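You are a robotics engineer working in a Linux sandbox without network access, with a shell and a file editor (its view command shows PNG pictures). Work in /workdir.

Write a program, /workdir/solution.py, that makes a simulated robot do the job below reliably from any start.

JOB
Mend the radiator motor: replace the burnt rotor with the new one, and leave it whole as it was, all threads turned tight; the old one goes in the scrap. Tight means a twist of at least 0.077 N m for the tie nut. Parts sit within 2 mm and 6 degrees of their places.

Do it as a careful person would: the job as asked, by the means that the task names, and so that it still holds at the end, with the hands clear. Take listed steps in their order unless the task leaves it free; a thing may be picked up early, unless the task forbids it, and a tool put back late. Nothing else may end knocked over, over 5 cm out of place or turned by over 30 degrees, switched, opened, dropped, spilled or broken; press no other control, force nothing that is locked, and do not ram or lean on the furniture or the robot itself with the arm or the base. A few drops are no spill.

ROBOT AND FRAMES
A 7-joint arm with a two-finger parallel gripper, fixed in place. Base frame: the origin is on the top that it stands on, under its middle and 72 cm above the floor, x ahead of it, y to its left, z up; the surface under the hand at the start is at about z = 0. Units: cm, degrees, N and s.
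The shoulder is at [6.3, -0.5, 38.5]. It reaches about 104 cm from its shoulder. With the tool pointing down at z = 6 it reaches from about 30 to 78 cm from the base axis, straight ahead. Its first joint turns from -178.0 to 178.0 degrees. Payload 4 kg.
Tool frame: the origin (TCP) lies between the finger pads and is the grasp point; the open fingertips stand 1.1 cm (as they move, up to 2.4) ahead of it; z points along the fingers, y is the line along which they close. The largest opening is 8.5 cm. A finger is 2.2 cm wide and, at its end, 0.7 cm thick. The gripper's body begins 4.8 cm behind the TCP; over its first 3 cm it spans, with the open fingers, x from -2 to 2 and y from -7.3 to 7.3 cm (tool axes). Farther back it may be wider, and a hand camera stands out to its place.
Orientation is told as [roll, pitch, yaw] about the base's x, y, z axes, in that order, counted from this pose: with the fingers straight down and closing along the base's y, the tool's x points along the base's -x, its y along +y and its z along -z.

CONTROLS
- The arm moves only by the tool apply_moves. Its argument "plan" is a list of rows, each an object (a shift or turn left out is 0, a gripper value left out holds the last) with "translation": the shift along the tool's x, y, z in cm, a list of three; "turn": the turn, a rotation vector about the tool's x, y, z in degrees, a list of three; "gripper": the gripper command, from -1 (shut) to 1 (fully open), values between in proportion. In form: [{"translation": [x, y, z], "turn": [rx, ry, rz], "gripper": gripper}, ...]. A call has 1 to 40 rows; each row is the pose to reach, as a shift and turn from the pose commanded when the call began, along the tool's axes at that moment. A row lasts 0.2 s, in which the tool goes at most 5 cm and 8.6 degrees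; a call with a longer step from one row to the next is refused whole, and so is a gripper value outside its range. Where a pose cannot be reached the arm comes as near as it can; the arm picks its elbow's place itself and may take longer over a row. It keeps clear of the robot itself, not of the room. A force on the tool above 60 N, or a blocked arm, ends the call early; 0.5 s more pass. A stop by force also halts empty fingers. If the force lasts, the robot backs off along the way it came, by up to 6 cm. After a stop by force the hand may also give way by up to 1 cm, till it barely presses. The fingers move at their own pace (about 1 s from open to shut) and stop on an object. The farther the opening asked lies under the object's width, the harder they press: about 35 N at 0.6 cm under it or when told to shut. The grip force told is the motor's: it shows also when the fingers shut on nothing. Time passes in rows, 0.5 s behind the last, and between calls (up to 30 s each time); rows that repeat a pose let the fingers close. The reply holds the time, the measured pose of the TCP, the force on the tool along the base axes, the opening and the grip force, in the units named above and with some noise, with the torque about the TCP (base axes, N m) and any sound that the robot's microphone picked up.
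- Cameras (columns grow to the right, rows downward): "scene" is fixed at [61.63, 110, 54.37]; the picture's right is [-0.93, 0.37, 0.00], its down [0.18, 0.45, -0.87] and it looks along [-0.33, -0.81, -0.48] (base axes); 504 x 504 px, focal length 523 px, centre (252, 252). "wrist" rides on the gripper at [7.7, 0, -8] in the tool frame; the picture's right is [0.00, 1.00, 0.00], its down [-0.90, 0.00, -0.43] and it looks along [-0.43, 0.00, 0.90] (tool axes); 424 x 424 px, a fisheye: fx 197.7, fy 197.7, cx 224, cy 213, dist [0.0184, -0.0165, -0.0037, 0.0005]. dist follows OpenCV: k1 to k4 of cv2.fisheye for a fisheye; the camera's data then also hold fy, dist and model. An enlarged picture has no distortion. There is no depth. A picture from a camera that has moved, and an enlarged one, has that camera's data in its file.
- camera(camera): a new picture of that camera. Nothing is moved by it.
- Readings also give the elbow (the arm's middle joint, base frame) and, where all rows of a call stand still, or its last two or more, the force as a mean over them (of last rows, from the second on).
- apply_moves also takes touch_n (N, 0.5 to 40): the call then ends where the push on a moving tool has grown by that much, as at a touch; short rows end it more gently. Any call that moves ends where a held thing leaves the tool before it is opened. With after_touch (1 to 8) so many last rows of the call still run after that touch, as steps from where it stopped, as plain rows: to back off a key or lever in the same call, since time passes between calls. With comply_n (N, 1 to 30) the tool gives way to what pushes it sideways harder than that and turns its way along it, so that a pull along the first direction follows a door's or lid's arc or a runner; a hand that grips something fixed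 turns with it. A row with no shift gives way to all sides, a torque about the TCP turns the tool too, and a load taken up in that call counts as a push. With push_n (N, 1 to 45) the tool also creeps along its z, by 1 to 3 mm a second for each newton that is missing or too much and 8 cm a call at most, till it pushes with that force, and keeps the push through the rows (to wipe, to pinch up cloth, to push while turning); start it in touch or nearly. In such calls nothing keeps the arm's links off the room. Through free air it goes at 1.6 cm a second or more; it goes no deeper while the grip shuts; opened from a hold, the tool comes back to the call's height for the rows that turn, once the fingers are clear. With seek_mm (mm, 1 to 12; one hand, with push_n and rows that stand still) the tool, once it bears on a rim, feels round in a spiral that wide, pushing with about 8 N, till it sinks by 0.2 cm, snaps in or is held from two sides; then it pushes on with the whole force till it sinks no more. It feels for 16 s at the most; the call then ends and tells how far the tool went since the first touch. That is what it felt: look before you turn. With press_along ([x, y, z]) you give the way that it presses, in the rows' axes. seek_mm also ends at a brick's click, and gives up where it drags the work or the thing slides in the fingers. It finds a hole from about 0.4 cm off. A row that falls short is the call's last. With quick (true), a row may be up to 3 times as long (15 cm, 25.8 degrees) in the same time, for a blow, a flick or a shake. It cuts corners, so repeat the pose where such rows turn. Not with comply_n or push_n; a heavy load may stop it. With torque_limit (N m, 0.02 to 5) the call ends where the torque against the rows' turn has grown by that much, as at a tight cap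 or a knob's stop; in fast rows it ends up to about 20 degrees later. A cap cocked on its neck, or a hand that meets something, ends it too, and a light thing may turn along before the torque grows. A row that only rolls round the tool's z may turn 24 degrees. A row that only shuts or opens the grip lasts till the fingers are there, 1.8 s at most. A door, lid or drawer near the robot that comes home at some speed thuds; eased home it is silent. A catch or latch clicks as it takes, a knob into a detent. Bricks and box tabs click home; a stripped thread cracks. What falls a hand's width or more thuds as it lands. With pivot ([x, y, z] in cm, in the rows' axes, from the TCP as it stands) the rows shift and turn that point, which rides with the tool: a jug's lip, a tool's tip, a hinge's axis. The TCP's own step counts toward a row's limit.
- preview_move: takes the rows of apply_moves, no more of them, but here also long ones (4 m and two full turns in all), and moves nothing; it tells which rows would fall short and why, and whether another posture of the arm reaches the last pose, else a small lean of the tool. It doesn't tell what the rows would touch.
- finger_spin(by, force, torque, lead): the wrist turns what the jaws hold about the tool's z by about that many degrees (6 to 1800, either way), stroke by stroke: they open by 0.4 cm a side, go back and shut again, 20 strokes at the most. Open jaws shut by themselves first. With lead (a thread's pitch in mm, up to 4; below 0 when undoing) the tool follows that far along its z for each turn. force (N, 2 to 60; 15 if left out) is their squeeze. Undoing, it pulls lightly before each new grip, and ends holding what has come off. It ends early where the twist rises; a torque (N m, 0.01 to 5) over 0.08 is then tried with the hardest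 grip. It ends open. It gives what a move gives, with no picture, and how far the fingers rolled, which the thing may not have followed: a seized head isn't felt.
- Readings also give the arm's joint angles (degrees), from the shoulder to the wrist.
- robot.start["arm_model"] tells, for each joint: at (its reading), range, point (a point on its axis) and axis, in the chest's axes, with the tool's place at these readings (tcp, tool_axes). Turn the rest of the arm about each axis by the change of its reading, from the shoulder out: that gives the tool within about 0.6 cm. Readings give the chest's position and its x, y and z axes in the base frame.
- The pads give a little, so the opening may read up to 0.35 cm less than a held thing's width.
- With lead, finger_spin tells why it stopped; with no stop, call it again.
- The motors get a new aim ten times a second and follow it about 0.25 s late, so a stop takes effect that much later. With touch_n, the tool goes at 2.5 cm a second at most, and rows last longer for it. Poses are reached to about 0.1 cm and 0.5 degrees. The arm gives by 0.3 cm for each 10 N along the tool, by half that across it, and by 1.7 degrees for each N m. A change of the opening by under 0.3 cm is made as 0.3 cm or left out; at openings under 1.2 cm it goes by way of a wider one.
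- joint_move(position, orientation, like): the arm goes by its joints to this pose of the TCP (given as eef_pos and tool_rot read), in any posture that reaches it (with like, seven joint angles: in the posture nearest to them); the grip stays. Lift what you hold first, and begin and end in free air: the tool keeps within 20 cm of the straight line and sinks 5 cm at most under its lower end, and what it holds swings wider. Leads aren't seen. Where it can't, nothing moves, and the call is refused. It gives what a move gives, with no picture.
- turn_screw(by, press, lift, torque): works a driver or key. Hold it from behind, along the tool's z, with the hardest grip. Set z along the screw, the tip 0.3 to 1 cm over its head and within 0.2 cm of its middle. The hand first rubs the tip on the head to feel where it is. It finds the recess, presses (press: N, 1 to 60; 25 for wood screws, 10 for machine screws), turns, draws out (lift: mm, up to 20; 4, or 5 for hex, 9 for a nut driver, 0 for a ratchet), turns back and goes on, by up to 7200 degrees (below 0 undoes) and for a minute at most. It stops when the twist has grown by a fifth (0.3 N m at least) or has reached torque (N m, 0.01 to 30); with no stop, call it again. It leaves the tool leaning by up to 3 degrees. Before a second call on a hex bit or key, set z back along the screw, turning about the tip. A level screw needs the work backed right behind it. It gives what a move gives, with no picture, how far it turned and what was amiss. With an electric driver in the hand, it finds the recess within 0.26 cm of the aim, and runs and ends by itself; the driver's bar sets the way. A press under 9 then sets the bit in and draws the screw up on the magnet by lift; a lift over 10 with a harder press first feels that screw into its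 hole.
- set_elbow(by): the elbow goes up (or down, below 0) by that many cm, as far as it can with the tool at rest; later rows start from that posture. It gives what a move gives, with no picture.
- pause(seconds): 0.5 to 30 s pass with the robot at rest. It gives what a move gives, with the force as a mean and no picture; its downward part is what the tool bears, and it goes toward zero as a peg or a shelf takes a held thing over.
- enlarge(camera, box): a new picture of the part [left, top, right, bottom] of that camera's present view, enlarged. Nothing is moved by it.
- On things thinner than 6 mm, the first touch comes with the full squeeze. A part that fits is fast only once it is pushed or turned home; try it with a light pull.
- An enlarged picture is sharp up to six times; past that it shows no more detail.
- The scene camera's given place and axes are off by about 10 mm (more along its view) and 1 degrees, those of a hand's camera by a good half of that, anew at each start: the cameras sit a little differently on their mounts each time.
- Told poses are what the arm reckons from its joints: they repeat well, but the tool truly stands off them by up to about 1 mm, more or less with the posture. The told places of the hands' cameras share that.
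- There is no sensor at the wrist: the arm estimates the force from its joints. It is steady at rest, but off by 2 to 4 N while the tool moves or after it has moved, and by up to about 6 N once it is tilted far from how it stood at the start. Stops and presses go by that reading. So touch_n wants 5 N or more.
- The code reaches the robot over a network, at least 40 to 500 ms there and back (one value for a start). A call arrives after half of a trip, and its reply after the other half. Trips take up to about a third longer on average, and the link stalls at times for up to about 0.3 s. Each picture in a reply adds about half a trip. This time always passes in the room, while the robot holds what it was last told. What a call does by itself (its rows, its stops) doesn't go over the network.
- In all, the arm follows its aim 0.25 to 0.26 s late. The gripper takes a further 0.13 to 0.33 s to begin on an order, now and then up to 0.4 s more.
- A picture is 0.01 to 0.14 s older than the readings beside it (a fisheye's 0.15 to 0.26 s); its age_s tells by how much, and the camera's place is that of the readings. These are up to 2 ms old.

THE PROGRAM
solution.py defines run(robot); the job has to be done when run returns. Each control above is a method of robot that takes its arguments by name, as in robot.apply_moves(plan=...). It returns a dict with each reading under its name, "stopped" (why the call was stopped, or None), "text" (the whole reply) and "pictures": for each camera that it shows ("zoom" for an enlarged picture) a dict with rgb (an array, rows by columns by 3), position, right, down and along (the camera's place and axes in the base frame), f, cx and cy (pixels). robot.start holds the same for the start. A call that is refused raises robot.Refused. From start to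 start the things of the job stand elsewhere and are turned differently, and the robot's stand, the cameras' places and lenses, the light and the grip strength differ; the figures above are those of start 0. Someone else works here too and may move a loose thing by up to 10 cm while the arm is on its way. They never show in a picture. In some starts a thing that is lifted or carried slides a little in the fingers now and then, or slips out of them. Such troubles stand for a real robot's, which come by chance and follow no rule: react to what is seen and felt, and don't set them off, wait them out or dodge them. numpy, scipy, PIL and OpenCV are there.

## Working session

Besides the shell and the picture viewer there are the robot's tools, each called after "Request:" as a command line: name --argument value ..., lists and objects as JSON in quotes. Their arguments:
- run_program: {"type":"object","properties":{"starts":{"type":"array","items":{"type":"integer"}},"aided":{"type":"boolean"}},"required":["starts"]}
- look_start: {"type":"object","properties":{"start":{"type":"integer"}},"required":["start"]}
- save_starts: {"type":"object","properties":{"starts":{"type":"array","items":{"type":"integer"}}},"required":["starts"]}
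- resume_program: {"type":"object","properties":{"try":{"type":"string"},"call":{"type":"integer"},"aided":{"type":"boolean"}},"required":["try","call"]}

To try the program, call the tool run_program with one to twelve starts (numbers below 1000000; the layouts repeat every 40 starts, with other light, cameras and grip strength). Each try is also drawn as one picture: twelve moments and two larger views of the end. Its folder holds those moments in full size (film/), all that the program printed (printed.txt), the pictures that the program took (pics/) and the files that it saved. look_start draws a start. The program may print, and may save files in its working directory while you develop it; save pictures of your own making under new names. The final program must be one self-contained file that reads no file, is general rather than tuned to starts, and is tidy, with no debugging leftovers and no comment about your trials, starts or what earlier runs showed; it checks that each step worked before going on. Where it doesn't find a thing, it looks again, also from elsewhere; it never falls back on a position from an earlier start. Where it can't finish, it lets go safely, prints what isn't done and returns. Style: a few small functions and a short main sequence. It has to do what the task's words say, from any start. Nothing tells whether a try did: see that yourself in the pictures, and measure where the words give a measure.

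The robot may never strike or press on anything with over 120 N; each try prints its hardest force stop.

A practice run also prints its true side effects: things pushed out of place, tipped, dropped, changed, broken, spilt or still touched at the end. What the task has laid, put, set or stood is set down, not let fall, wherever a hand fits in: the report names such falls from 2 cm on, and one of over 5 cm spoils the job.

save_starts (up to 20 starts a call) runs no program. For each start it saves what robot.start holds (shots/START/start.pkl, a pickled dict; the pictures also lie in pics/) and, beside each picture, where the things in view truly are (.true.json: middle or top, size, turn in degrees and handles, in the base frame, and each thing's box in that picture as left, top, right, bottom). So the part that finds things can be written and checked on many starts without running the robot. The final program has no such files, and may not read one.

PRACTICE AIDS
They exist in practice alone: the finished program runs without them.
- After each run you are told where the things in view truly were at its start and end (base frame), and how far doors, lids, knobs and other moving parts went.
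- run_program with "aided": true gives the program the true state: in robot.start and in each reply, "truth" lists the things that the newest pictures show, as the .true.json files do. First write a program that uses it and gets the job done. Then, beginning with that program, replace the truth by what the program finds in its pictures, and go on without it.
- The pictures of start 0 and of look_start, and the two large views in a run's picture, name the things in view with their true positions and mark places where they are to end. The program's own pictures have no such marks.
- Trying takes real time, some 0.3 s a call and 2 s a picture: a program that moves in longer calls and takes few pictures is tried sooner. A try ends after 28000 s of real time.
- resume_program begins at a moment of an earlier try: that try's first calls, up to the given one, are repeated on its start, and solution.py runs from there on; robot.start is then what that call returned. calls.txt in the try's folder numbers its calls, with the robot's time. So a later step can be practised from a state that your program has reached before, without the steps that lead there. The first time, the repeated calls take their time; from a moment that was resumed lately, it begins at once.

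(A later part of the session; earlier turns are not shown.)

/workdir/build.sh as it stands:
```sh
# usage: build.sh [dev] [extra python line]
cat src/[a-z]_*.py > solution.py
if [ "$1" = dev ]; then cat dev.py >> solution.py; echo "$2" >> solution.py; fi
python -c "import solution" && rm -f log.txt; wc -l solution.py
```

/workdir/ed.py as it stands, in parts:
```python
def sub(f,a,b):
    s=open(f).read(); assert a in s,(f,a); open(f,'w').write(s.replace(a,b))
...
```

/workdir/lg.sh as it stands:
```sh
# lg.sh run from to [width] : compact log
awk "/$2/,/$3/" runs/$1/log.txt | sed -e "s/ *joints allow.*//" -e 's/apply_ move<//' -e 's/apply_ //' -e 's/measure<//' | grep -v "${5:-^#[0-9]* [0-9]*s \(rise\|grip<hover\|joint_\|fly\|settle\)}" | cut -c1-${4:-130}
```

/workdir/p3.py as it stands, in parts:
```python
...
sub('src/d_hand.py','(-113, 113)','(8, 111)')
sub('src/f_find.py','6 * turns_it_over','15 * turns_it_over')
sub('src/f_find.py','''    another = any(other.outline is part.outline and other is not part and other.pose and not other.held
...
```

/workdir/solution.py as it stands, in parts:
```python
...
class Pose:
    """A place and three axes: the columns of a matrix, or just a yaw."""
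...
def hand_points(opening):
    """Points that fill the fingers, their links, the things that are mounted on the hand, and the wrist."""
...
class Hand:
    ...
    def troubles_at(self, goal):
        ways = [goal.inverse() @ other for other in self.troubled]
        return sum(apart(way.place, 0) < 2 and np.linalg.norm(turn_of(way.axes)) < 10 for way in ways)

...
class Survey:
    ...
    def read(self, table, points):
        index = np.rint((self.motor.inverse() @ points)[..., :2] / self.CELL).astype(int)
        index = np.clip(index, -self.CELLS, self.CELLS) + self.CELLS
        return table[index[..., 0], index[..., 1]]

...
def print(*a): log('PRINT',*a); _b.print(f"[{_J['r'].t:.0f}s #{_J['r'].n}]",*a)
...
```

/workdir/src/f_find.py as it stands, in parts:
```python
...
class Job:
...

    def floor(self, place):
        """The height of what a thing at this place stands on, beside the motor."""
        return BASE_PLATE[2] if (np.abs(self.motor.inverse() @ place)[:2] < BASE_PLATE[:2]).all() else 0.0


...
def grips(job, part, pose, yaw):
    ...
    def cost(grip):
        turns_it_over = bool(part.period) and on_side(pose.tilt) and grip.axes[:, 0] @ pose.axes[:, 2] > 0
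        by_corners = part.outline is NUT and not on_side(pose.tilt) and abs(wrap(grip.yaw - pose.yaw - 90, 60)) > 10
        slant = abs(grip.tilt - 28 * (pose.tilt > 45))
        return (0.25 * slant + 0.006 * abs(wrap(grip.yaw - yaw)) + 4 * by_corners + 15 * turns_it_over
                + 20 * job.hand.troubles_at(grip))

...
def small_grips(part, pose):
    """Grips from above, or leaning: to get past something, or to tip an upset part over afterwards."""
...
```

```bash
cd /workdir && sed -n '125,166p;459,497p' runs/038_start54006/log.txt | sed -e "s/ *joints allow.*//" -e 's/apply_ move<//' | cut -c1-170
```

```text
#112 558s pick<park m[-5.70 -0.09 16.73] y8.7 t0.4 F[-0 -0 -0] w1.2 q[-61 165] 
PREVIEW would fall short: row 5, 6, 7, 8 (row 5: joint 6, 7 at its end (1 is at the shoulder); short by 0.8 cm and 135.0 degrees; another posture of the arm r
PREVIEW would fall short: row 5, 6, 7 (row 5: joint 7 at its end (1 is at the shoulder); short by 1.2 cm and 130.0 degrees; another posture of the arm reaches
PREVIEW would fall short: row 5, 6, 7, 8, 9 (row 5: joint 7 at its end (1 is at the shoulder); short by 0.8 cm and 161.0 degrees; another posture of the arm r
PREVIEW would fall short: row 5, 6, 7, 8 (row 5: joint 6, 7 at its end (1 is at the shoulder); short by 1.0 cm and 143.0 degrees; another posture of the arm r
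PREVIEW would fall short: row 5, 6, 7, 8 (row 5: joint 7 at its end (1 is at the shoulder); short by 0.9 cm and 165.0 degrees; another posture of the arm reac
PREVIEW would fall short: row 5, 6, 7, 8 (row 5: joint 6, 7 at its end (1 is at the shoulder); short by 1.3 cm and 139.0 degrees; another posture of the arm r
PREVIEW would fall short: row 6, 7 (row 6: joint 6, 7 at its end (1 is at the shoulder); short by 1.0 cm and 138.0 degrees; another posture of the arm reaches
PREVIEW would fall short: row 5, 6 (row 5: joint 7 at its end (1 is at the shoulder); short by 1.7 cm and 170.0 degrees; another posture of the arm reaches th
#122 562s follow<carry m[-5.69 -0.08 17.12] y8.7 t0.4 F[-1 1 -0] w1.2 q[-61 166] 
#123 565s follow<carry m[-2.74 3.92 17.15] y-41.2 t0.4 F[0 -1 0] w1.2 q[-49 118] 
#124 567s set_el follow<carry<set_aside m[-2.75 3.91 17.15] y-41.1 t0.4 F[2 -1 1] w1.2 q[-20 140]  out of reach, approached as far as the arm can: row 1
#125 569s follow<carry m[0.19 7.91 17.11] y-91.1 t0.1 F[1 -1 1] w1.2 q[-6 96] 
#126 572s follow<carry m[3.18 11.97 17.12] y-141.2 t0.2 F[0 -0 -0] w1.2 q[8 51] 
#127 573s follow<carry m[3.17 12.00 5.17] y-141.2 t0.1 F[-0 -1 1] w1.2 q[6 53] 
#128 575s lower<set_aside m[3.20 12.04 3.54] y-141.2 t0.1 F[2 -1 1] w1.2 q[6 54] 
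#129 578s lower<set_aside m[3.21 12.01 2.75] y-141.2 t0.1 F[0 -1 1] w1.2 q[6 54] stopped in row 9: TOUCH
#130 580s apply_ grip<let_go<set_aside m[3.21 12.01 2.74] y-141.2 t0.1 F[0 -1 1] w2.79 q[6 54] 
#131 581s let_go<set_aside m[3.20 12.03 4.39] y-141.2 t0.1 F[0 -0 1] w2.79 q[6 53] 
#132 583s rise<hover m[3.21 11.98 19.90] y-141.1 t0.0 F[0 -1 -0] w2.79 q[8 51] 
#133 584s apply_ grip<hover<locate m[3.19 11.97 19.84] y-141.2 t0.1 F[0 -0 -0] w2.79 q[8 51] 
#134 588s joint_ swing<fly<hover m[0.94 12.95 19.87] y158.8 t0.1 F[1 0 -0] w2.79 q[0 -15] 
#135 595s approach<fly m[0.87 12.88 6.99] y158.8 t0.1 F[1 -2 1] w2.79 q[0 -14] 
   RECOG second tie nut fit -0.04 m[4.62 13.10 0.65] y65.2 t90.0 tie nut
#137 597s rise<fly m[0.90 12.91 19.90] y158.9 t0.1 F[0 -1 1] w2.79 q[1 -14] 
#138 601s joint_ swing<fly<take_survey m[-0.02 -0.04 38.08] y89.9 t0.2 F[1 -1 0] w2.79 q[3 -68] 
#139 602s fly<take_survey m[-0.01 -0.02 38.05] y89.9 t0.1 F[0 -1 0] w2.79 q[3 -68] 
   RECOG second tie nut fit 0.84 m[-5.50 14.16 0.02] y139.7 t0.0 tie nut
   RECOG second tie nut fit 0.00 m[-6.35 11.93 0.00] y119.8 t0.0 tie nut
   RECOG second tie nut fit 0.00 m[-4.88 6.49 13.31] y-58.0 t180.0 tie nut
   RECOG second tie nut fit 0.54 m[5.36 38.42 0.59] y-179.9 t90.0 tie nut
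   RECOG second tie nut fit 0.46 m[-18.08 33.20 0.62] y-163.0 t90.0 tie nut
   RECOG second tie nut fit 0.54 m[-18.05 34.56 0.56] y-163.0 t90.0 tie nut
   RECOG second tie nut fit 0.68 m[22.48 19.64 0.55] y143.0 t90.0 tie nut
   RECOG second tie nut fit 0.65 m[23.41 19.14 0.58] y142.5 t90.0 tie nut
   RECOG second tie nut fit 0.24 m[21.60 17.78 0.53] y158.4 t90.0 tie nut
   RECOG second tie nut fit 0.29 m[-23.07 30.35 -0.09] y68.8 t0.0 tie nut
   RECOG second tie nut fit 0.28 m[-18.34 28.76 -0.90] y77.5 t0.0 tie nut
#168 617s apply_ grip<hover<locate m[-0.01 -0.02 38.05] y89.9 t0.1 F[0 -1 0] w2.79 q[3 -68] 
#169 621s joint_ swing<fly<hover m[-3.87 16.06 19.91] y49.4 t0.0 F[0 -2 2] w2.79 q[3 -126] 
#170 627s approach<fly m[-3.90 16.08 7.01] y49.4 t0.0 F[0 -0 0] w2.79 q[2 -125] 
   RECOG second tie nut fit 0.91 m[-5.52 14.21 0.06] y139.8 t0.0 tie nut
===== screw_on second tie nut real 1104
#474 1375s rise<fly m[5.68 2.53 19.89] y90.0 t0.2 F[0 0 -0] w2.79 q[1 -73] 
#475 1377s joint_ swing<fly<take_survey m[0.01 -0.03 38.03] y90.0 t0.1 F[1 -0 1] w2.79 q[2 -68] 
#476 1378s fly<take_survey m[0.01 0.01 37.96] y90.0 t0.2 F[1 -1 1] w2.79 q[2 -69] 
#478 1380s apply_ grip<hover<locate m[0.01 0.01 37.97] y90.0 t0.2 F[1 -0 1] w2.79 q[2 -69] 
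#479 1383s joint_ swing<fly<hover m[-4.89 14.97 19.91] y49.8 t14.9 F[-0 -0 1] w2.79 q[-0 -95] 
#480 1389s approach<fly m[-4.85 14.93 7.76] y49.9 t14.9 F[-0 -3 2] w2.79 q[-10 -84] 
   RECOG second tie nut fit 0.93 m[-4.97 14.43 0.05] y138.8 t0.0 tie nut
#482 1391s apply_ grip<straddle<take_hold m[-4.84 14.93 7.78] y49.9 t14.9 F[-0 -3 2] w2.79 q[-10 -84] 
#483 1393s approach<straddle m[-5.92 13.37 7.15] y48.9 t14.9 F[-0 -2 1] w2.79 q[-12 -82] 
#484 1396s approach<straddle m[-5.18 14.22 2.93] y48.9 t14.9 F[-0 -1 1] w2.79 q[-14 -81] 
#485 1398s apply_ grip<take_hold<pick m[-5.19 14.22 2.93] y48.9 t14.9 F[-0 -1 1] w1.2 q[-14 -81] 
#486 1399s pick<pick_squarely m[-5.17 14.20 3.46] y48.9 t14.9 F[-1 -2 1] w1.2 q[-14 -81] 
#488 1402s follow<carry m[-5.25 14.19 17.06] y48.9 t15.0 F[0 -0 1] w1.2 q[-2 -92] 
#489 1404s follow<carry m[-6.25 13.46 17.09] y98.7 t15.2 F[-0 -0 2] w1.2 q[-12 -59] 
#490 1406s follow<carry m[-7.40 12.80 17.08] y148.7 t15.0 F[-1 -2 -0] w1.2 q[-20 -30] 
#491 1408s set_el follow<carry<set_aside m[-7.40 12.79 17.06] y148.6 t15.0 F[-1 -2 0] w1.2 q[-11 -24]  out of reach, approached as far as the arm can: row 1
#492 1410s follow<carry m[-8.50 12.04 17.08] y-161.2 t14.9 F[0 -1 -0] w1.2 q[-18 6] 
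#493 1412s set_el follow<carry<set_aside m[-8.50 12.05 17.06] y-161.3 t14.9 F[-0 -1 0] w1.2 q[-8 12]  out of reach, approached as far as the arm can: row 1
#494 1413s follow<carry m[-8.54 12.09 5.31] y-161.2 t14.9 F[1 -0 0] w1.2 q[-5 9] 
#495 1415s lower<set_aside m[-8.48 12.08 3.68] y-161.3 t14.9 F[1 -0 1] w1.2 q[-4 9] 
#496 1418s lower<set_aside m[-8.47 12.14 2.95] y-161.3 t14.9 F[-0 -1 0] w1.2 q[-4 9] stopped in row 9: TOUCH
#497 1419s apply_ grip<let_go<set_aside m[-8.46 12.14 2.94] y-161.3 t14.9 F[-0 -0 0] w2.79 q[-4 9] 
#498 1421s let_go<set_aside m[-8.07 12.28 4.52] y-161.3 t14.9 F[-1 -0 0] w2.79 q[-5 9] 
#499 1423s rise<hover m[-8.09 12.28 19.94] y-161.3 t14.8 F[1 -0 0] w2.79 q[-8 13] 
#500 1424s apply_ grip<hover<locate m[-8.10 12.29 19.89] y-161.3 t14.9 F[1 -0 1] w2.79 q[-8 13] 
#501 1426s joint_ swing<fly<hover m[-11.15 11.22 19.89] y-161.4 t0.2 F[-0 -1 0] w2.79 q[-1 29] 
#502 1432s approach<fly m[-11.11 11.22 7.02] y-161.4 t0.2 F[0 0 2] w2.79 q[-0 28] 
   RECOG second tie nut fit 0.86 m[-8.70 12.10 0.06] y108.6 t0.0 tie nut
#504 1435s rise<fly m[-11.18 11.26 19.90] y-161.4 t0.2 F[0 -1 0] w2.79 q[-1 28] 
#505 1441s joint_ swing<fly<take_survey m[0.02 0.00 37.98] y90.1 t0.2 F[0 -0 1] w2.79 q[2 -69] 
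#506 1442s fly<take_survey m[0.02 0.01 37.96] y90.1 t0.2 F[0 -0 2] w2.79 q[2 -69] 
#508 1444s apply_ grip<hover<locate m[0.02 0.01 37.96] y90.1 t0.2 F[0 -0 2] w2.79 q[2 -69] 
#509 1450s joint_ swing<fly<hover m[-11.11 11.26 19.90] y-161.3 t0.1 F[2 -2 1] w2.79 q[-1 28] 
#510 1456s approach<fly m[-11.04 11.27 7.04] y-161.3 t0.1 F[1 -0 2] w2.79 q[-0 28] 
   RECOG second tie nut fit 0.87 m[-8.69 12.10 0.08] y108.6 t0.0 tie nut
#512 1458s apply_ grip<straddle<take_hold m[-11.05 11.28 7.04] y-161.3 t0.1 F[1 -0 2] w2.79 q[-0 28] 
#513 1460s approach<straddle m[-8.73 12.12 7.07] y-161.3 t0.1 F[-0 0 -0] w2.79 q[-0 27] 
#514 1463s approach<straddle m[-8.66 12.13 2.72] y-161.3 t0.1 F[0 0 2] w2.79 q[-0 26] 
```

```bash
cd /workdir && cp -r src src_038 && cat ed.py && python - <<'EOF'
import re
p='src/f_find.py'; s=open(p).read()
old='''    def floor(self, place):'''
new='''    def treads_on_others(self, part, pose):
        """Whether the fingers would come down on a small part that lies next to this one."""
        points = pose @ hand_points(part.width + 1.6)
        places = [other.pose @ other.middle for other in self.parts if other.small and other.pose and other is not part]
        return any((np.linalg.norm(points - place, axis=1) < 1.35).any() for place in places)

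    def floor(self, place):'''
assert s.count(old)==1; s=s.replace(old,new)
old='''                + 20 * job.hand.troubles_at(grip))'''
new='''                + 8 * job.treads_on_others(part, grip) + 20 * job.hand.troubles_at(grip))'''
assert s.count(old)==1; s=s.replace(old,new)
open(p,'w').write(s)
EOF
sh build.sh && python - <<'EOF'
from solution import *
class R: start={'eef_pos':[37,27,41],'tool_rot':[0,0,0],'grip_width':8.5,'joint angles':[0]*7,'stopped':None}
job=Job(R()); job.motor=Pose([0,0,0])
a,b=job.parts[:2]
a.pose=Pose([-6.35,11.96,0.05],119.4); b.pose=Pose([-5.52,14.21,0.06],139.8)
for g in small_grips(a,a.pose):
    if g.tilt<1: print(round(g.yaw), job.treads_on_others(a,g), end=' | ')
print(); p=hand_points(2.8); print(p[p[:,2]<-1].round(2))
EOF
```

```text
def sub(f,a,b):
    s=open(f).read(); assert a in s,(f,a); open(f,'w').write(s.replace(a,b))
def cut(f,a,b,new=''):
    s=open(f).read(); i=s.index(a); j=s.index(b,i); open(f,'w').write(s[:i]+new+s[j:])
1239 solution.py
-151 True | -131 True | -111 False | -91 True | -71 True | -51 True | -31 True | -11 True | 9 True | 29 True | 49 True | 69 False | 89 True | 109 True | 129 True | 149 True | 169 True | -171 True | 
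[[-1.15  1.4  -2.36]
 [-1.15  2.15 -2.36]
 [ 0.    1.4  -2.36]
 [ 0.    2.15 -2.36]
 [ 1.15  1.4  -2.36]
 [ 1.15  2.15 -2.36]
 [-1.15 -1.4  -2.36]
 [-1.15 -2.15 -2.36]
 [ 0.   -1.4  -2.36]
 [ 0.   -2.15 -2.36]
 [ 1.15 -1.4  -2.36]
 [ 1.15 -2.15 -2.36]]
```

```bash
cd /workdir && python - <<'EOF'
from ed import *
sub('src/f_find.py','''        places = [other.pose @ other.middle for other in self.parts if other.small and other.pose and other is not part]
        return any((np.linalg.norm(points - place, axis=1) < 1.35).any() for place in places)
''','''        return any(np.linalg.norm(points - other.pose @ other.middle, axis=1).min() < other.radius + 0.45
                   for other in self.parts if other.small and other.pose and other is not part)
''')
EOF
sh build.sh && python - <<'EOF'
from solution import *
class R: start={'eef_pos':[37,27,41],'tool_rot':[0,0,0],'grip_width':8.5,'joint angles':[0]*7,'stopped':None}
job=Job(R()); job.motor=Pose([0,0,0])
a,b=job.parts[:2]
a.pose=Pose([-6.35,11.96,0.05],119.4); b.pose=Pose([-5.52,14.21,0.06],139.8)
for g in small_grips(a,a.pose):
    if g.tilt<1: print(round(g.yaw), job.treads_on_others(a,g), end=' | ')
EOF
sh build.sh dev
```

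```text
1239 solution.py
-151 True | -131 False | -111 False | -91 False | -71 True | -51 True | -31 True | -11 True | 9 True | 29 True | 49 False | 69 False | 89 False | 109 True | 129 True | 149 True | 169 True | -171 True | 1328 solution.py
```

Request:
run_program --starts '[54006,64001,65003,66007,67008,68011,69013,70014,71015,72017,73018,74019]'

```text
start 54006: the program ran to its end; ended at 1576 s after 477 calls; force stops 0; side effects: none; picture: runs/039_start54006/film.png
truly, at the start (base frame, cm): new rotor middle [36.7, -9.4, 5.5], turned -20.0 degrees; brush plate middle [54.0, -18.0, 10.1], turned 0.0 degrees; end cover middle [54.0, -18.0, 11.7], turned 0.0 degrees; tie nut middle [48.3, -18.0, 12.8], turned 0.0 degrees; tie nut middle [59.7, -18.0, 12.8], turned 0.0 degrees; scrap top [78.0, -22.0, 0.4], turned 0.0 degrees; old pulley middle [36.7, -9.4, 1.7], turned -20.0 degrees
truly, at the end (base frame, cm): brush plate middle [54.0, -17.9, 10.1], turned 0.0 degrees; end cover middle [54.0, -18.0, 11.6], turned 0.0 degrees; tie nut middle [48.3, -18.0, 12.8], turned -88.0 degrees; tie nut middle [59.7, -18.0, 12.8], turned 89.0 degrees; burnt rotor middle [78.7, -22.6, 4.0], turned 32.0 degrees; scrap top [78.0, -22.0, 0.4], turned 0.0 degrees; old pulley middle [36.7, -9.4, 1.7], turned -20.0 degrees; leaflet middle [42.0, 9.8, 13.3], turned -3.0 degrees; scrap tray middle [78.0, -22.0, 2.0], turned 0.0 degrees; old pulley middle [81.0, -1.0, 1.7], turned 0.0 degrees
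[1576s #477] The motor is mended.

start 64001: the program ran to its end; ended at 1583 s after 485 calls; force stops 0; side effects: none; picture: runs/039_start64001/film.png
truly, at the start (base frame, cm): new rotor middle [28.0, 29.0, 5.5], turned 125.0 degrees; brush plate middle [28.0, 54.0, 10.1], turned 90.0 degrees; end cover middle [28.0, 54.0, 11.7], turned 90.0 degrees; tie nut middle [28.0, 48.3, 12.8], turned 90.0 degrees; tie nut middle [28.0, 59.7, 12.8], turned 90.0 degrees; scrap top [32.0, 78.0, 0.4], turned 90.0 degrees; leaflet middle [-8.7, 44.2, 13.3], turned 92.0 degrees
truly, at the end (base frame, cm): brush plate middle [28.0, 54.0, 10.1], turned 90.0 degrees; end cover middle [28.0, 54.0, 11.6], turned 90.0 degrees; tie nut middle [28.0, 48.3, 12.8], turned -54.0 degrees; tie nut middle [28.0, 59.7, 12.8], turned -60.0 degrees; burnt rotor middle [33.0, 78.4, 4.0], turned 134.0 degrees; scrap top [32.0, 78.0, 0.4], turned 90.0 degrees; old pulley middle [28.0, 29.0, 1.7], turned 125.0 degrees; leaflet middle [-8.7, 44.2, 13.3], turned 92.0 degrees; scrap tray middle [32.0, 78.0, 2.0], turned 90.0 degrees; old pulley middle [11.0, 81.0, 1.7], turned 90.0 degrees
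[874s #287] fit: the brush plate has left the fingers
[1583s #485] The motor is mended.

start 65003: the program ran to its end; ended at 1492 s after 463 calls; force stops 0; side effects: none; picture: runs/039_start65003/film.png
truly, at the start (base frame, cm): new rotor middle [72.7, 22.2, 5.5], turned -173.0 degrees; brush plate middle [51.0, 23.0, 10.1], turned -180.0 degrees; end cover middle [51.0, 23.0, 11.7], turned -180.0 degrees; tie nut middle [56.7, 23.0, 12.8], turned -180.0 degrees; tie nut middle [45.3, 23.0, 12.8], turned -180.0 degrees; scrap top [27.0, 27.0, 0.4], turned 180.0 degrees; scrap tray middle [27.0, 27.0, 2.0], turned 180.0 degrees
truly, at the end (base frame, cm): brush plate middle [51.0, 22.9, 10.1], turned 180.0 degrees; end cover middle [51.0, 23.0, 11.6], turned -180.0 degrees; tie nut middle [56.7, 23.0, 12.8], turned 36.0 degrees; tie nut middle [45.3, 23.0, 12.8], turned 27.0 degrees; burnt rotor middle [27.8, 25.9, 4.0], turned 179.0 degrees; scrap top [27.0, 27.0, 0.4], turned 180.0 degrees; old pulley middle [72.7, 22.2, 1.7], turned -173.0 degrees; leaflet middle [56.4, -4.3, 13.3], turned 171.0 degrees; scrap tray middle [27.0, 27.0, 2.0], turned 180.0 degrees; old pulley middle [24.0, 6.0, 1.7], turned 180.0 degrees
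[1492s #463] The motor is mended.

start 66007: the program ran to its end; ended at 1525 s after 465 calls; force stops 0; side effects: none; picture: runs/039_start66007/film.png
truly, at the start (base frame, cm): new rotor middle [31.5, 19.0, 5.5], turned 50.0 degrees; brush plate middle [43.8, 32.5, 10.1], turned 45.0 degrees; end cover middle [43.8, 32.5, 11.7], turned 45.0 degrees; tie nut middle [39.8, 28.5, 12.8], turned 45.0 degrees; tie nut middle [47.9, 36.6, 12.8], turned 45.0 degrees; scrap top [63.6, 46.7, 0.4], turned 45.0 degrees; leaflet middle [20.0, 48.2, 13.3], turned 34.0 degrees; old pulley middle [31.5, 19.0, 1.7], turned 50.0 degrees
truly, at the end (base frame, cm): brush plate middle [43.9, 32.5, 10.1], turned 45.0 degrees; end cover middle [43.9, 32.5, 11.6], turned 45.0 degrees; tie nut middle [39.8, 28.5, 12.8], turned 79.0 degrees; tie nut middle [47.9, 36.6, 12.8], turned 77.0 degrees; burnt rotor middle [64.3, 45.8, 4.0], turned 73.0 degrees; scrap top [63.6, 46.7, 0.4], turned 45.0 degrees; old pulley middle [31.5, 19.0, 1.7], turned 50.0 degrees; leaflet middle [20.0, 48.2, 13.3], turned 34.0 degrees; scrap tray middle [63.6, 46.7, 2.0], turned 45.0 degrees; old pulley middle [50.9, 63.6, 1.7], turned 45.0 degrees
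[1525s #465] The motor is mended.

start 67008: the program ran to its end; ended at 1628 s after 507 calls; force stops 0; side effects: none; picture: runs/039_start67008/film.png
truly, at the start (base frame, cm): new rotor middle [41.8, -3.9, 5.5], turned 81.0 degrees; brush plate middle [50.9, 18.4, 10.1], turned 45.0 degrees; end cover middle [50.9, 18.4, 11.7], turned 45.0 degrees; tie nut middle [46.9, 14.4, 12.8], turned 45.0 degrees; tie nut middle [54.9, 22.4, 12.8], turned 45.0 degrees; scrap top [70.7, 32.5, 0.4], turned 45.0 degrees; leaflet middle [29.3, 31.3, 13.3], turned 60.0 degrees
truly, at the end (base frame, cm): brush plate middle [50.9, 18.4, 10.1], turned 45.0 degrees; end cover middle [50.9, 18.4, 11.6], turned 45.0 degrees; tie nut middle [46.9, 14.4, 12.8], turned 19.0 degrees; tie nut middle [54.9, 22.4, 12.8], turned -110.0 degrees; burnt rotor middle [68.8, 31.4, 4.2], turned 59.0 degrees; scrap top [70.7, 32.6, 0.4], turned 45.0 degrees; leaflet middle [29.3, 31.3, 13.3], turned 60.0 degrees; old pulley middle [41.8, -3.9, 1.7], turned 81.0 degrees; scrap tray middle [70.7, 32.6, 2.0], turned 45.0 degrees; old pulley middle [58.0, 49.5, 1.7], turned 45.0 degrees
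[1628s #507] The motor is mended.

start 68011: the program ran to its end; ended at 1524 s after 461 calls; force stops 0; side effects: none; picture: runs/039_start68011/film.png
truly, at the start (base frame, cm): new rotor middle [70.9, -26.4, 5.5], turned 149.0 degrees; brush plate middle [52.3, -19.8, 10.1], turned 135.0 degrees; end cover middle [52.3, -19.8, 11.7], turned 135.0 degrees; tie nut middle [56.4, -23.8, 12.8], turned 135.0 degrees; tie nut middle [48.3, -15.8, 12.8], turned 135.0 degrees; scrap top [38.2, 0.0, 0.4], turned 135.0 degrees; scrap tray middle [38.2, 0.0, 2.0], turned 135.0 degrees
truly, at the end (base frame, cm): brush plate middle [52.3, -19.8, 10.1], turned 135.0 degrees; end cover middle [52.4, -19.8, 11.6], turned 135.0 degrees; tie nut middle [56.4, -23.8, 12.8], turned -132.0 degrees; tie nut middle [48.3, -15.8, 12.8], turned -78.0 degrees; burnt rotor middle [38.0, -1.0, 4.0], turned 136.0 degrees; scrap top [38.2, 0.0, 0.4], turned 135.0 degrees; old pulley middle [70.9, -26.4, 1.7], turned 149.0 degrees; leaflet middle [36.7, -47.5, 13.3], turned 148.0 degrees; scrap tray middle [38.2, 0.0, 2.0], turned 135.0 degrees; old pulley middle [21.2, -12.7, 1.7], turned 135.0 degrees
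[1524s #461] The motor is mended.

start 69013: the program ran to its end; ended at 1507 s after 464 calls; force stops 0; side effects: none; picture: runs/039_start69013/film.png
truly, at the start (base frame, cm): new rotor middle [70.5, 11.0, 5.5], turned 161.0 degrees; brush plate middle [51.0, 23.0, 10.1], turned 180.0 degrees; end cover middle [51.0, 23.0, 11.7], turned 180.0 degrees; tie nut middle [56.7, 23.0, 12.8], turned 180.0 degrees; tie nut middle [45.3, 23.0, 12.8], turned 180.0 degrees; scrap top [27.0, 27.0, 0.4], turned 180.0 degrees; leaflet middle [47.3, -12.3, 13.3], turned -178.0 degrees; old pulley middle [70.5, 11.0, 1.7], turned 161.0 degrees
truly, at the end (base frame, cm): brush plate middle [51.0, 23.0, 10.1], turned 180.0 degrees; end cover middle [51.0, 23.0, 11.6], turned -180.0 degrees; tie nut middle [56.7, 23.0, 12.8], turned 37.0 degrees; tie nut middle [45.3, 23.0, 12.8], turned 89.0 degrees; burnt rotor middle [27.2, 28.3, 4.2], turned 179.0 degrees; scrap top [27.0, 27.0, 0.4], turned 180.0 degrees; old pulley middle [70.5, 11.0, 1.7], turned 161.0 degrees; leaflet middle [47.3, -12.3, 13.3], turned -178.0 degrees; scrap tray middle [27.0, 27.0, 2.0], turned 180.0 degrees; old pulley middle [24.0, 6.0, 1.7], turned 180.0 degrees
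[1507s #464] The motor is mended.

start 70014: the program ran to its end; ended at 1438 s after 466 calls; force stops 0; side effects: none; picture: runs/039_start70014/film.png
truly, at the start (base frame, cm): new rotor middle [34.7, 23.3, 5.5], turned 65.0 degrees; brush plate middle [33.0, 44.0, 10.1], turned 90.0 degrees; end cover middle [33.0, 44.0, 11.7], turned 90.0 degrees; tie nut middle [33.0, 38.3, 12.8], turned 90.0 degrees; tie nut middle [33.0, 49.7, 12.8], turned 90.0 degrees; scrap top [37.0, 68.0, 0.4], turned 90.0 degrees; old pulley middle [34.7, 23.3, 1.7], turned 65.0 degrees
truly, at the end (base frame, cm): brush plate middle [33.0, 44.0, 10.1], turned 90.0 degrees; end cover middle [33.0, 44.0, 11.6], turned 90.0 degrees; tie nut middle [33.0, 38.3, 12.8], turned -56.0 degrees; tie nut middle [33.0, 49.7, 12.8], turned 47.0 degrees; burnt rotor middle [37.9, 67.4, 4.0], turned 104.0 degrees; scrap top [37.0, 68.0, 0.4], turned 90.0 degrees; old pulley middle [34.7, 23.3, 1.7], turned 65.0 degrees; scrap tray middle [37.0, 68.0, 2.0], turned 90.0 degrees; leaflet middle [-5.0, 44.8, 13.3], turned 87.0 degrees; old pulley middle [16.0, 71.0, 1.7], turned 90.0 degrees
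[1438s #466] The motor is mended.

start 71015: the program ran to its end; ended at 1420 s after 466 calls; force stops 0; side effects: none; picture: runs/039_start71015/film.png
truly, at the start (base frame, cm): new rotor middle [33.3, 25.4, 5.5], turned 121.0 degrees; brush plate middle [33.0, 44.0, 10.1], turned 90.0 degrees; end cover middle [33.0, 44.0, 11.7], turned 90.0 degrees; tie nut middle [33.0, 38.3, 12.8], turned 90.0 degrees; tie nut middle [33.0, 49.7, 12.8], turned 90.0 degrees; scrap top [37.0, 68.0, 0.4], turned 90.0 degrees; old pulley middle [33.3, 25.4, 1.7], turned 121.0 degrees; leaflet middle [6.9, 39.7, 13.3], turned 110.0 degrees; scrap tray middle [37.0, 68.0, 2.0], turned 90.0 degrees
truly, at the end (base frame, cm): brush plate middle [33.0, 44.0, 10.1], turned 90.0 degrees; end cover middle [33.0, 44.0, 11.6], turned 90.0 degrees; tie nut middle [33.0, 38.3, 12.8], turned -116.0 degrees; tie nut middle [33.0, 49.7, 12.8], turned -60.0 degrees; burnt rotor middle [37.7, 68.6, 4.0], turned 106.0 degrees; scrap top [37.0, 68.0, 0.4], turned 90.0 degrees; old pulley middle [33.3, 25.4, 1.7], turned 121.0 degrees; leaflet middle [6.9, 39.7, 13.3], turned 110.0 degrees; scrap tray middle [37.0, 68.0, 2.0], turned 90.0 degrees; old pulley middle [16.0, 71.0, 1.7], turned 90.0 degrees
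[1420s #466] The motor is mended.

start 72017: the program ran to its end; ended at 1448 s after 461 calls; force stops 0; side effects: none; picture: runs/039_start72017/film.png
truly, at the start (base frame, cm): new rotor middle [33.4, 26.1, 5.5], turned 107.0 degrees; brush plate middle [28.0, 49.0, 10.1], turned 90.0 degrees; end cover middle [28.0, 49.0, 11.7], turned 90.0 degrees; tie nut middle [28.0, 43.3, 12.8], turned 90.0 degrees; tie nut middle [28.0, 54.7, 12.8], turned 90.0 degrees; scrap top [32.0, 73.0, 0.4], turned 90.0 degrees; old pulley middle [33.4, 26.1, 1.7], turned 107.0 degrees
truly, at the end (base frame, cm): brush plate middle [28.0, 49.0, 10.1], turned 90.0 degrees; end cover middle [28.0, 49.0, 11.6], turned 90.0 degrees; tie nut middle [28.0, 43.3, 12.8], turned -56.0 degrees; tie nut middle [28.0, 54.7, 12.8], turned -124.0 degrees; burnt rotor middle [32.8, 73.9, 4.0], turned 121.0 degrees; scrap top [32.0, 73.0, 0.4], turned 90.0 degrees; leaflet middle [2.2, 46.7, 13.3], turned 82.0 degrees; old pulley middle [33.4, 26.1, 1.7], turned 107.0 degrees; scrap tray middle [32.0, 73.0, 2.0], turned 90.0 degrees; old pulley middle [11.0, 76.0, 1.7], turned 90.0 degrees
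[1448s #461] The motor is mended.

start 73018: the program ran to its end; ended at 1638 s after 470 calls; force stops 0; side effects: none; picture: runs/039_start73018/film.png
truly, at the start (base frame, cm): new rotor middle [24.3, 35.8, 5.5], turned 72.0 degrees; brush plate middle [23.0, 54.0, 10.1], turned 90.0 degrees; end cover middle [23.0, 54.0, 11.7], turned 90.0 degrees; tie nut middle [23.0, 48.3, 12.8], turned 90.0 degrees; tie nut middle [23.0, 59.7, 12.8], turned 90.0 degrees; scrap top [27.0, 78.0, 0.4], turned 90.0 degrees; old pulley middle [24.3, 35.8, 1.7], turned 72.0 degrees; leaflet middle [-2.0, 48.9, 13.3], turned 72.0 degrees
truly, at the end (base frame, cm): brush plate middle [23.0, 54.0, 10.1], turned 90.0 degrees; end cover middle [23.0, 54.0, 11.6], turned 90.0 degrees; tie nut middle [23.0, 48.3, 12.8], turned -118.0 degrees; tie nut middle [23.0, 59.7, 12.8], turned -121.0 degrees; burnt rotor middle [27.8, 78.1, 4.0], turned 134.0 degrees; scrap top [27.0, 78.0, 0.4], turned 90.0 degrees; old pulley middle [24.3, 35.8, 1.7], turned 72.0 degrees; leaflet middle [-2.0, 48.9, 13.3], turned 72.0 degrees; scrap tray middle [27.0, 78.0, 2.0], turned 90.0 degrees; old pulley middle [6.0, 81.0, 1.7], turned 90.0 degrees
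[1637s #470] The motor is mended.

start 74019: the program ran to its end; ended at 1563 s after 476 calls; force stops 0; side effects: none; picture: runs/039_start74019/film.png
truly, at the start (base frame, cm): new rotor middle [32.9, 18.3, 5.5], turned 59.0 degrees; brush plate middle [43.8, 32.5, 10.1], turned 45.0 degrees; end cover middle [43.8, 32.5, 11.7], turned 45.0 degrees; tie nut middle [39.8, 28.5, 12.8], turned 45.0 degrees; tie nut middle [47.9, 36.6, 12.8], turned 45.0 degrees; scrap top [63.6, 46.7, 0.4], turned 45.0 degrees; old pulley middle [32.9, 18.3, 1.7], turned 59.0 degrees
truly, at the end (base frame, cm): brush plate middle [43.9, 32.5, 10.1], turned 44.0 degrees; end cover middle [43.9, 32.5, 11.6], turned 45.0 degrees; tie nut middle [39.8, 28.5, 12.8], turned 16.0 degrees; tie nut middle [47.9, 36.6, 12.8], turned 74.0 degrees; burnt rotor middle [64.4, 45.7, 4.0], turned 70.0 degrees; scrap top [63.6, 46.7, 0.4], turned 45.0 degrees; old pulley middle [32.9, 18.3, 1.7], turned 59.0 degrees; leaflet middle [20.4, 47.5, 13.3], turned 36.0 degrees; scrap tray middle [63.6, 46.7, 2.0], turned 45.0 degrees; old pulley middle [50.9, 63.6, 1.7], turned 45.0 degrees
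[950s #341] fit: the end cover has left the fingers
[1563s #476] The motor is mended.
```

```bash
cd /workdir && sh build.sh && awk 'length>125' solution.py | wc -l; grep -n -i "truth\|pickle\|open(\|debug\|start [0-9]\|trial\|TODO" solution.py; python -m pyflakes solution.py 2>&1 | head; grep -n "print(" solution.py; md5sum solution.py; cp solution.py final_candidate.py
```

```text
1239 solution.py
0
python3.13: No module named pyflakes
1206:            print(f"{step.__name__}: {trouble}")
1239:    print("Not done: " + ", ".join(undone) if undone else "The motor is mended.")
5c98b99022039a86e1c2056304303ff0  solution.py
```

Request:
run_program --starts '[75020,76022,77023,78024,79026,80030,81031,82032,83033,84034,85035,86037]'

```text
start 75020: the program ran to its end; ended at 1484 s after 462 calls; force stops 0; side effects: none; picture: runs/040_start75020/film.png
truly, at the start (base frame, cm): new rotor middle [35.0, -16.3, 5.5], turned 26.0 degrees; brush plate middle [54.0, -18.0, 10.1], turned 0.0 degrees; end cover middle [54.0, -18.0, 11.7], turned 0.0 degrees; tie nut middle [48.3, -18.0, 12.8], turned 0.0 degrees; tie nut middle [59.7, -18.0, 12.8], turned 0.0 degrees; scrap top [78.0, -22.0, 0.4], turned 0.0 degrees; old pulley middle [35.0, -16.3, 1.7], turned 26.0 degrees
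truly, at the end (base frame, cm): brush plate middle [54.1, -18.0, 10.1], turned 0.0 degrees; end cover middle [54.0, -18.0, 11.6], turned 0.0 degrees; tie nut middle [48.3, -18.0, 12.8], turned -29.0 degrees; tie nut middle [59.7, -18.0, 12.8], turned -35.0 degrees; burnt rotor middle [79.2, -23.8, 4.0], turned 31.0 degrees; scrap top [78.0, -22.0, 0.4], turned 0.0 degrees; old pulley middle [35.0, -16.3, 1.7], turned 26.0 degrees; leaflet middle [50.2, 7.9, 13.3], turned 10.0 degrees; scrap tray middle [78.0, -22.0, 2.0], turned 0.0 degrees; old pulley middle [81.0, -1.0, 1.7], turned 0.0 degrees
The motor is mended.

start 76022: the program ran to its end; ended at 1529 s after 465 calls; force stops 0; side effects: none; picture: runs/040_start76022/film.png
truly, at the start (base frame, cm): new rotor middle [73.3, 22.8, 5.5], turned -169.0 degrees; brush plate middle [51.0, 23.0, 10.1], turned -180.0 degrees; end cover middle [51.0, 23.0, 11.7], turned -180.0 degrees; tie nut middle [56.7, 23.0, 12.8], turned -180.0 degrees; tie nut middle [45.3, 23.0, 12.8], turned -180.0 degrees; scrap top [27.0, 27.0, 0.4], turned 180.0 degrees; scrap tray middle [27.0, 27.0, 2.0], turned 180.0 degrees
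truly, at the end (base frame, cm): brush plate middle [51.0, 23.0, 10.1], turned -180.0 degrees; end cover middle [51.1, 23.0, 11.6], turned -180.0 degrees; tie nut middle [56.7, 23.0, 12.8], turned -27.0 degrees; tie nut middle [45.3, 23.0, 12.8], turned 148.0 degrees; burnt rotor middle [27.8, 28.1, 4.2], turned 173.0 degrees; scrap top [27.0, 27.0, 0.4], turned 180.0 degrees; old pulley middle [73.3, 22.8, 1.7], turned -169.0 degrees; leaflet middle [61.1, -2.0, 13.3], turned -175.0 degrees; scrap tray middle [27.0, 27.0, 2.0], turned 180.0 degrees; old pulley middle [24.0, 6.0, 1.7], turned 180.0 degrees
The motor is mended.

start 77023: the program ran to its end; ended at 1755 s after 545 calls; force stops 0; side effects: none; picture: runs/040_start77023/film.png
truly, at the start (base frame, cm): new rotor middle [69.8, -27.8, 5.5], turned 149.0 degrees; brush plate middle [52.3, -19.8, 10.1], turned 135.0 degrees; end cover middle [52.3, -19.8, 11.7], turned 135.0 degrees; tie nut middle [56.4, -23.8, 12.8], turned 135.0 degrees; tie nut middle [48.3, -15.8, 12.8], turned 135.0 degrees; scrap top [38.2, 0.0, 0.4], turned 135.0 degrees; leaflet middle [18.8, -38.5, 13.3], turned 142.0 degrees; old pulley middle [21.2, -12.7, 1.7], turned 135.0 degrees
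truly, at the end (base frame, cm): brush plate middle [52.4, -19.8, 10.1], turned 135.0 degrees; end cover middle [52.4, -19.8, 11.6], turned 135.0 degrees; tie nut middle [56.4, -23.8, 12.8], turned 170.0 degrees; tie nut middle [48.3, -15.8, 12.8], turned 44.0 degrees; burnt rotor middle [37.2, -0.9, 4.0], turned 134.0 degrees; scrap top [38.2, 0.0, 0.4], turned 135.0 degrees; old pulley middle [69.8, -27.8, 1.7], turned 149.0 degrees; scrap tray middle [38.2, 0.0, 2.0], turned 135.0 degrees; leaflet middle [18.8, -38.5, 13.3], turned 142.0 degrees; old pulley middle [21.2, -12.7, 1.7], turned 135.0 degrees
screw_on: the fingers did not close on the second tie nut
screw_on: the second tie nut has left the fingers
The motor is mended.

start 78024: the program ran to its end; ended at 1445 s after 463 calls; force stops 0; side effects: none; picture: runs/040_start78024/film.png
truly, at the start (base frame, cm): new rotor middle [37.9, 10.2, 5.5], turned 71.0 degrees; brush plate middle [50.9, 25.5, 10.1], turned 45.0 degrees; end cover middle [50.9, 25.5, 11.7], turned 45.0 degrees; tie nut middle [46.9, 21.4, 12.8], turned 45.0 degrees; tie nut middle [54.9, 29.5, 12.8], turned 45.0 degrees; scrap top [70.7, 39.6, 0.4], turned 45.0 degrees; leaflet middle [29.6, 37.9, 13.3], turned 35.0 degrees; old pulley middle [37.9, 10.2, 1.7], turned 71.0 degrees
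truly, at the end (base frame, cm): brush plate middle [50.9, 25.5, 10.1], turned 45.0 degrees; end cover middle [51.0, 25.5, 11.6], turned 45.0 degrees; tie nut middle [46.9, 21.4, 12.8], turned 16.0 degrees; tie nut middle [54.9, 29.5, 12.8], turned -109.0 degrees; burnt rotor middle [71.9, 39.6, 4.0], turned 75.0 degrees; scrap top [70.7, 39.6, 0.4], turned 45.0 degrees; old pulley middle [37.9, 10.2, 1.7], turned 71.0 degrees; leaflet middle [29.6, 37.9, 13.3], turned 35.0 degrees; scrap tray middle [70.7, 39.6, 2.0], turned 45.0 degrees; old pulley middle [58.0, 56.6, 1.7], turned 45.0 degrees
The motor is mended.

start 79026: the program ran to its end; ended at 1447 s after 473 calls; force stops 0; side effects: none; picture: runs/040_start79026/film.png
truly, at the start (base frame, cm): new rotor middle [33.7, 24.5, 5.5], turned 64.0 degrees; brush plate middle [28.0, 44.0, 10.1], turned 90.0 degrees; end cover middle [28.0, 44.0, 11.7], turned 90.0 degrees; tie nut middle [28.0, 38.3, 12.8], turned 90.0 degrees; tie nut middle [28.0, 49.7, 12.8], turned 90.0 degrees; scrap top [32.0, 68.0, 0.4], turned 90.0 degrees; leaflet middle [-7.5, 45.7, 13.3], turned 86.0 degrees; old pulley middle [11.0, 71.0, 1.7], turned 90.0 degrees
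truly, at the end (base frame, cm): brush plate middle [28.0, 44.0, 10.1], turned 90.0 degrees; end cover middle [28.0, 44.0, 11.6], turned 90.0 degrees; tie nut middle [28.0, 38.3, 12.8], turned -59.0 degrees; tie nut middle [28.0, 49.7, 12.8], turned 57.0 degrees; burnt rotor middle [32.9, 67.7, 4.0], turned 105.0 degrees; scrap top [32.0, 68.0, 0.4], turned 90.0 degrees; old pulley middle [33.7, 24.5, 1.7], turned 64.0 degrees; leaflet middle [-7.5, 45.7, 13.3], turned 86.0 degrees; scrap tray middle [32.0, 68.0, 2.0], turned 90.0 degrees; old pulley middle [11.0, 71.0, 1.7], turned 90.0 degrees
The motor is mended.

start 80030: the program ran to its end; ended at 1594 s after 462 calls; force stops 0; side effects: none; picture: runs/040_start80030/film.png
truly, at the start (base frame, cm): new rotor middle [20.3, 30.7, 5.5], turned 107.0 degrees; brush plate middle [23.0, 49.0, 10.1], turned 90.0 degrees; end cover middle [23.0, 49.0, 11.7], turned 90.0 degrees; tie nut middle [23.0, 43.3, 12.8], turned 90.0 degrees; tie nut middle [23.0, 54.7, 12.8], turned 90.0 degrees; scrap top [27.0, 73.0, 0.4], turned 90.0 degrees; old pulley middle [20.3, 30.7, 1.7], turned 107.0 degrees
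truly, at the end (base frame, cm): brush plate middle [23.0, 49.0, 10.1], turned 90.0 degrees; end cover middle [23.0, 49.0, 11.6], turned 90.0 degrees; tie nut middle [23.0, 43.3, 12.8], turned 63.0 degrees; tie nut middle [23.0, 54.7, 12.8], turned -62.0 degrees; burnt rotor middle [27.6, 73.4, 4.0], turned 121.0 degrees; scrap top [27.0, 73.0, 0.4], turned 90.0 degrees; old pulley middle [20.3, 30.7, 1.7], turned 107.0 degrees; leaflet middle [-4.0, 44.7, 13.3], turned 82.0 degrees; scrap tray middle [27.0, 73.0, 2.0], turned 90.0 degrees; old pulley middle [6.0, 76.0, 1.7], turned 90.0 degrees
The motor is mended.

start 81031: the program ran to its end; ended at 1496 s after 512 calls; force stops 0; side effects: none; picture: runs/040_start81031/film.png
truly, at the start (base frame, cm): new rotor middle [35.0, 7.5, 5.5], turned 14.0 degrees; brush plate middle [58.0, 18.4, 10.1], turned 45.0 degrees; end cover middle [58.0, 18.4, 11.7], turned 45.0 degrees; tie nut middle [54.0, 14.4, 12.8], turned 45.0 degrees; tie nut middle [62.0, 22.4, 12.8], turned 45.0 degrees; scrap top [77.8, 32.5, 0.4], turned 45.0 degrees; old pulley middle [35.0, 7.5, 1.7], turned 14.0 degrees
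truly, at the end (base frame, cm): brush plate middle [58.0, 18.4, 10.1], turned 45.0 degrees; end cover middle [58.0, 18.4, 11.6], turned 45.0 degrees; tie nut middle [54.0, 14.4, 12.8], turned -39.0 degrees; tie nut middle [62.0, 22.4, 12.8], turned -165.0 degrees; burnt rotor middle [78.4, 32.9, 4.0], turned 77.0 degrees; scrap top [77.8, 32.5, 0.4], turned 45.0 degrees; old pulley middle [35.0, 7.5, 1.7], turned 14.0 degrees; leaflet middle [32.3, 33.2, 13.3], turned 45.0 degrees; scrap tray middle [77.8, 32.5, 2.0], turned 45.0 degrees; old pulley middle [65.1, 49.5, 1.7], turned 45.0 degrees
fit: the fingers did not close on the spacer
The motor is mended.

start 82032: the program ran to its end; ended at 1586 s after 494 calls; force stops 0; side effects: none; picture: runs/040_start82032/film.png
truly, at the start (base frame, cm): new rotor middle [73.8, 17.8, 5.5], turned -179.0 degrees; brush plate middle [51.0, 23.0, 10.1], turned 180.0 degrees; end cover middle [51.0, 23.0, 11.7], turned 180.0 degrees; tie nut middle [56.7, 23.0, 12.8], turned 180.0 degrees; tie nut middle [45.3, 23.0, 12.8], turned 180.0 degrees; scrap top [27.0, 27.0, 0.4], turned 180.0 degrees; leaflet middle [63.2, -7.5, 13.3], turned -170.0 degrees
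truly, at the end (base frame, cm): brush plate middle [51.1, 23.0, 10.1], turned 180.0 degrees; end cover middle [51.0, 23.0, 11.6], turned -180.0 degrees; tie nut middle [56.7, 23.0, 12.8], turned 31.0 degrees; tie nut middle [45.3, 23.0, 12.8], turned 88.0 degrees; burnt rotor middle [27.4, 26.1, 4.0], turned -179.0 degrees; scrap top [27.0, 27.0, 0.4], turned 180.0 degrees; old pulley middle [73.8, 17.8, 1.7], turned -179.0 degrees; leaflet middle [63.2, -7.5, 13.3], turned -170.0 degrees; scrap tray middle [27.0, 27.0, 2.0], turned 180.0 degrees; old pulley middle [24.0, 6.0, 1.7], turned 180.0 degrees
The motor is mended.

start 83033: the program ran to its end; ended at 1491 s after 468 calls; force stops 0; side effects: none; picture: runs/040_start83033/film.png
truly, at the start (base frame, cm): new rotor middle [10.9, 33.0, 5.5], turned 87.0 degrees; brush plate middle [23.0, 54.0, 10.1], turned 90.0 degrees; end cover middle [23.0, 54.0, 11.7], turned 90.0 degrees; tie nut middle [23.0, 48.3, 12.8], turned 90.0 degrees; tie nut middle [23.0, 59.7, 12.8], turned 90.0 degrees; scrap top [27.0, 78.0, 0.4], turned 90.0 degrees; old pulley middle [10.9, 33.0, 1.7], turned 87.0 degrees
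truly, at the end (base frame, cm): brush plate middle [23.0, 54.0, 10.1], turned 90.0 degrees; end cover middle [23.0, 54.0, 11.6], turned 90.0 degrees; tie nut middle [23.0, 48.3, 12.8], turned -178.0 degrees; tie nut middle [23.0, 59.7, 12.8], turned -122.0 degrees; burnt rotor middle [27.8, 78.2, 4.0], turned 134.0 degrees; scrap top [27.0, 78.0, 0.4], turned 90.0 degrees; old pulley middle [10.9, 33.0, 1.7], turned 87.0 degrees; leaflet middle [-10.3, 50.2, 13.3], turned 87.0 degrees; scrap tray middle [27.0, 78.0, 2.0], turned 90.0 degrees; old pulley middle [6.0, 81.0, 1.7], turned 90.0 degrees
The motor is mended.

start 84034: the program ran to its end; ended at 1520 s after 465 calls; force stops 0; side effects: none; picture: runs/040_start84034/film.png
truly, at the start (base frame, cm): new rotor middle [72.2, -27.7, 5.5], turned 171.0 degrees; brush plate middle [52.3, -19.8, 10.1], turned 135.0 degrees; end cover middle [52.3, -19.8, 11.7], turned 135.0 degrees; tie nut middle [56.4, -23.8, 12.8], turned 135.0 degrees; tie nut middle [48.3, -15.8, 12.8], turned 135.0 degrees; scrap top [38.2, 0.0, 0.4], turned 135.0 degrees; scrap tray middle [38.2, 0.0, 2.0], turned 135.0 degrees
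truly, at the end (base frame, cm): brush plate middle [52.3, -19.8, 10.1], turned 135.0 degrees; end cover middle [52.3, -19.8, 11.6], turned 135.0 degrees; tie nut middle [56.4, -23.8, 12.8], turned -145.0 degrees; tie nut middle [48.3, -15.8, 12.8], turned -78.0 degrees; burnt rotor middle [38.1, -1.1, 4.0], turned 135.0 degrees; scrap top [38.2, 0.0, 0.4], turned 135.0 degrees; old pulley middle [72.2, -27.7, 1.7], turned 171.0 degrees; scrap tray middle [38.2, 0.0, 2.0], turned 135.0 degrees; leaflet middle [18.4, -40.3, 13.3], turned 133.0 degrees; old pulley middle [21.2, -12.7, 1.7], turned 135.0 degrees
The motor is mended.

start 85035: the program ran to its end; ended at 1442 s after 468 calls; force stops 0; side effects: none; picture: runs/040_start85035/film.png
truly, at the start (base frame, cm): new rotor middle [22.4, 23.2, 5.5], turned 63.0 degrees; brush plate middle [23.0, 44.0, 10.1], turned 90.0 degrees; end cover middle [23.0, 44.0, 11.7], turned 90.0 degrees; tie nut middle [23.0, 38.3, 12.8], turned 90.0 degrees; tie nut middle [23.0, 49.7, 12.8], turned 90.0 degrees; scrap top [27.0, 68.0, 0.4], turned 90.0 degrees; old pulley middle [22.4, 23.2, 1.7], turned 63.0 degrees
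truly, at the end (base frame, cm): brush plate middle [23.0, 44.0, 10.1], turned 90.0 degrees; end cover middle [23.0, 44.0, 11.6], turned 90.0 degrees; tie nut middle [23.0, 38.3, 12.8], turned 65.0 degrees; tie nut middle [23.0, 49.7, 12.8], turned -124.0 degrees; burnt rotor middle [25.5, 66.9, 4.2], turned 113.0 degrees; scrap top [27.0, 68.0, 0.4], turned 90.0 degrees; old pulley middle [22.4, 23.2, 1.7], turned 63.0 degrees; leaflet middle [-2.7, 44.4, 13.3], turned 100.0 degrees; scrap tray middle [27.0, 68.0, 2.0], turned 90.0 degrees; old pulley middle [6.1, 71.2, 1.7], turned 89.0 degrees
The motor is mended.

start 86037: the program ran to its end; ended at 1444 s after 497 calls; force stops 0; side effects: none; picture: runs/040_start86037/film.png
truly, at the start (base frame, cm): new rotor middle [36.0, 5.9, 5.5], turned 40.0 degrees; brush plate middle [58.0, 18.4, 10.1], turned 45.0 degrees; end cover middle [58.0, 18.4, 11.7], turned 45.0 degrees; tie nut middle [54.0, 14.4, 12.8], turned 45.0 degrees; tie nut middle [62.0, 22.4, 12.8], turned 45.0 degrees; scrap top [77.8, 32.5, 0.4], turned 45.0 degrees; old pulley middle [36.0, 5.9, 1.7], turned 40.0 degrees
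truly, at the end (base frame, cm): brush plate middle [58.0, 18.4, 10.1], turned 45.0 degrees; end cover middle [58.0, 18.3, 11.6], turned 45.0 degrees; tie nut middle [54.0, 14.4, 12.8], turned 21.0 degrees; tie nut middle [62.0, 22.4, 12.8], turned -171.0 degrees; burnt rotor middle [78.7, 32.9, 4.0], turned 75.0 degrees; scrap top [77.8, 32.5, 0.4], turned 45.0 degrees; old pulley middle [36.0, 5.9, 1.7], turned 40.0 degrees; leaflet middle [35.9, 37.9, 13.3], turned 47.0 degrees; scrap tray middle [77.8, 32.5, 2.0], turned 45.0 degrees; old pulley middle [65.1, 49.5, 1.7], turned 45.0 degrees
The motor is mended.
```

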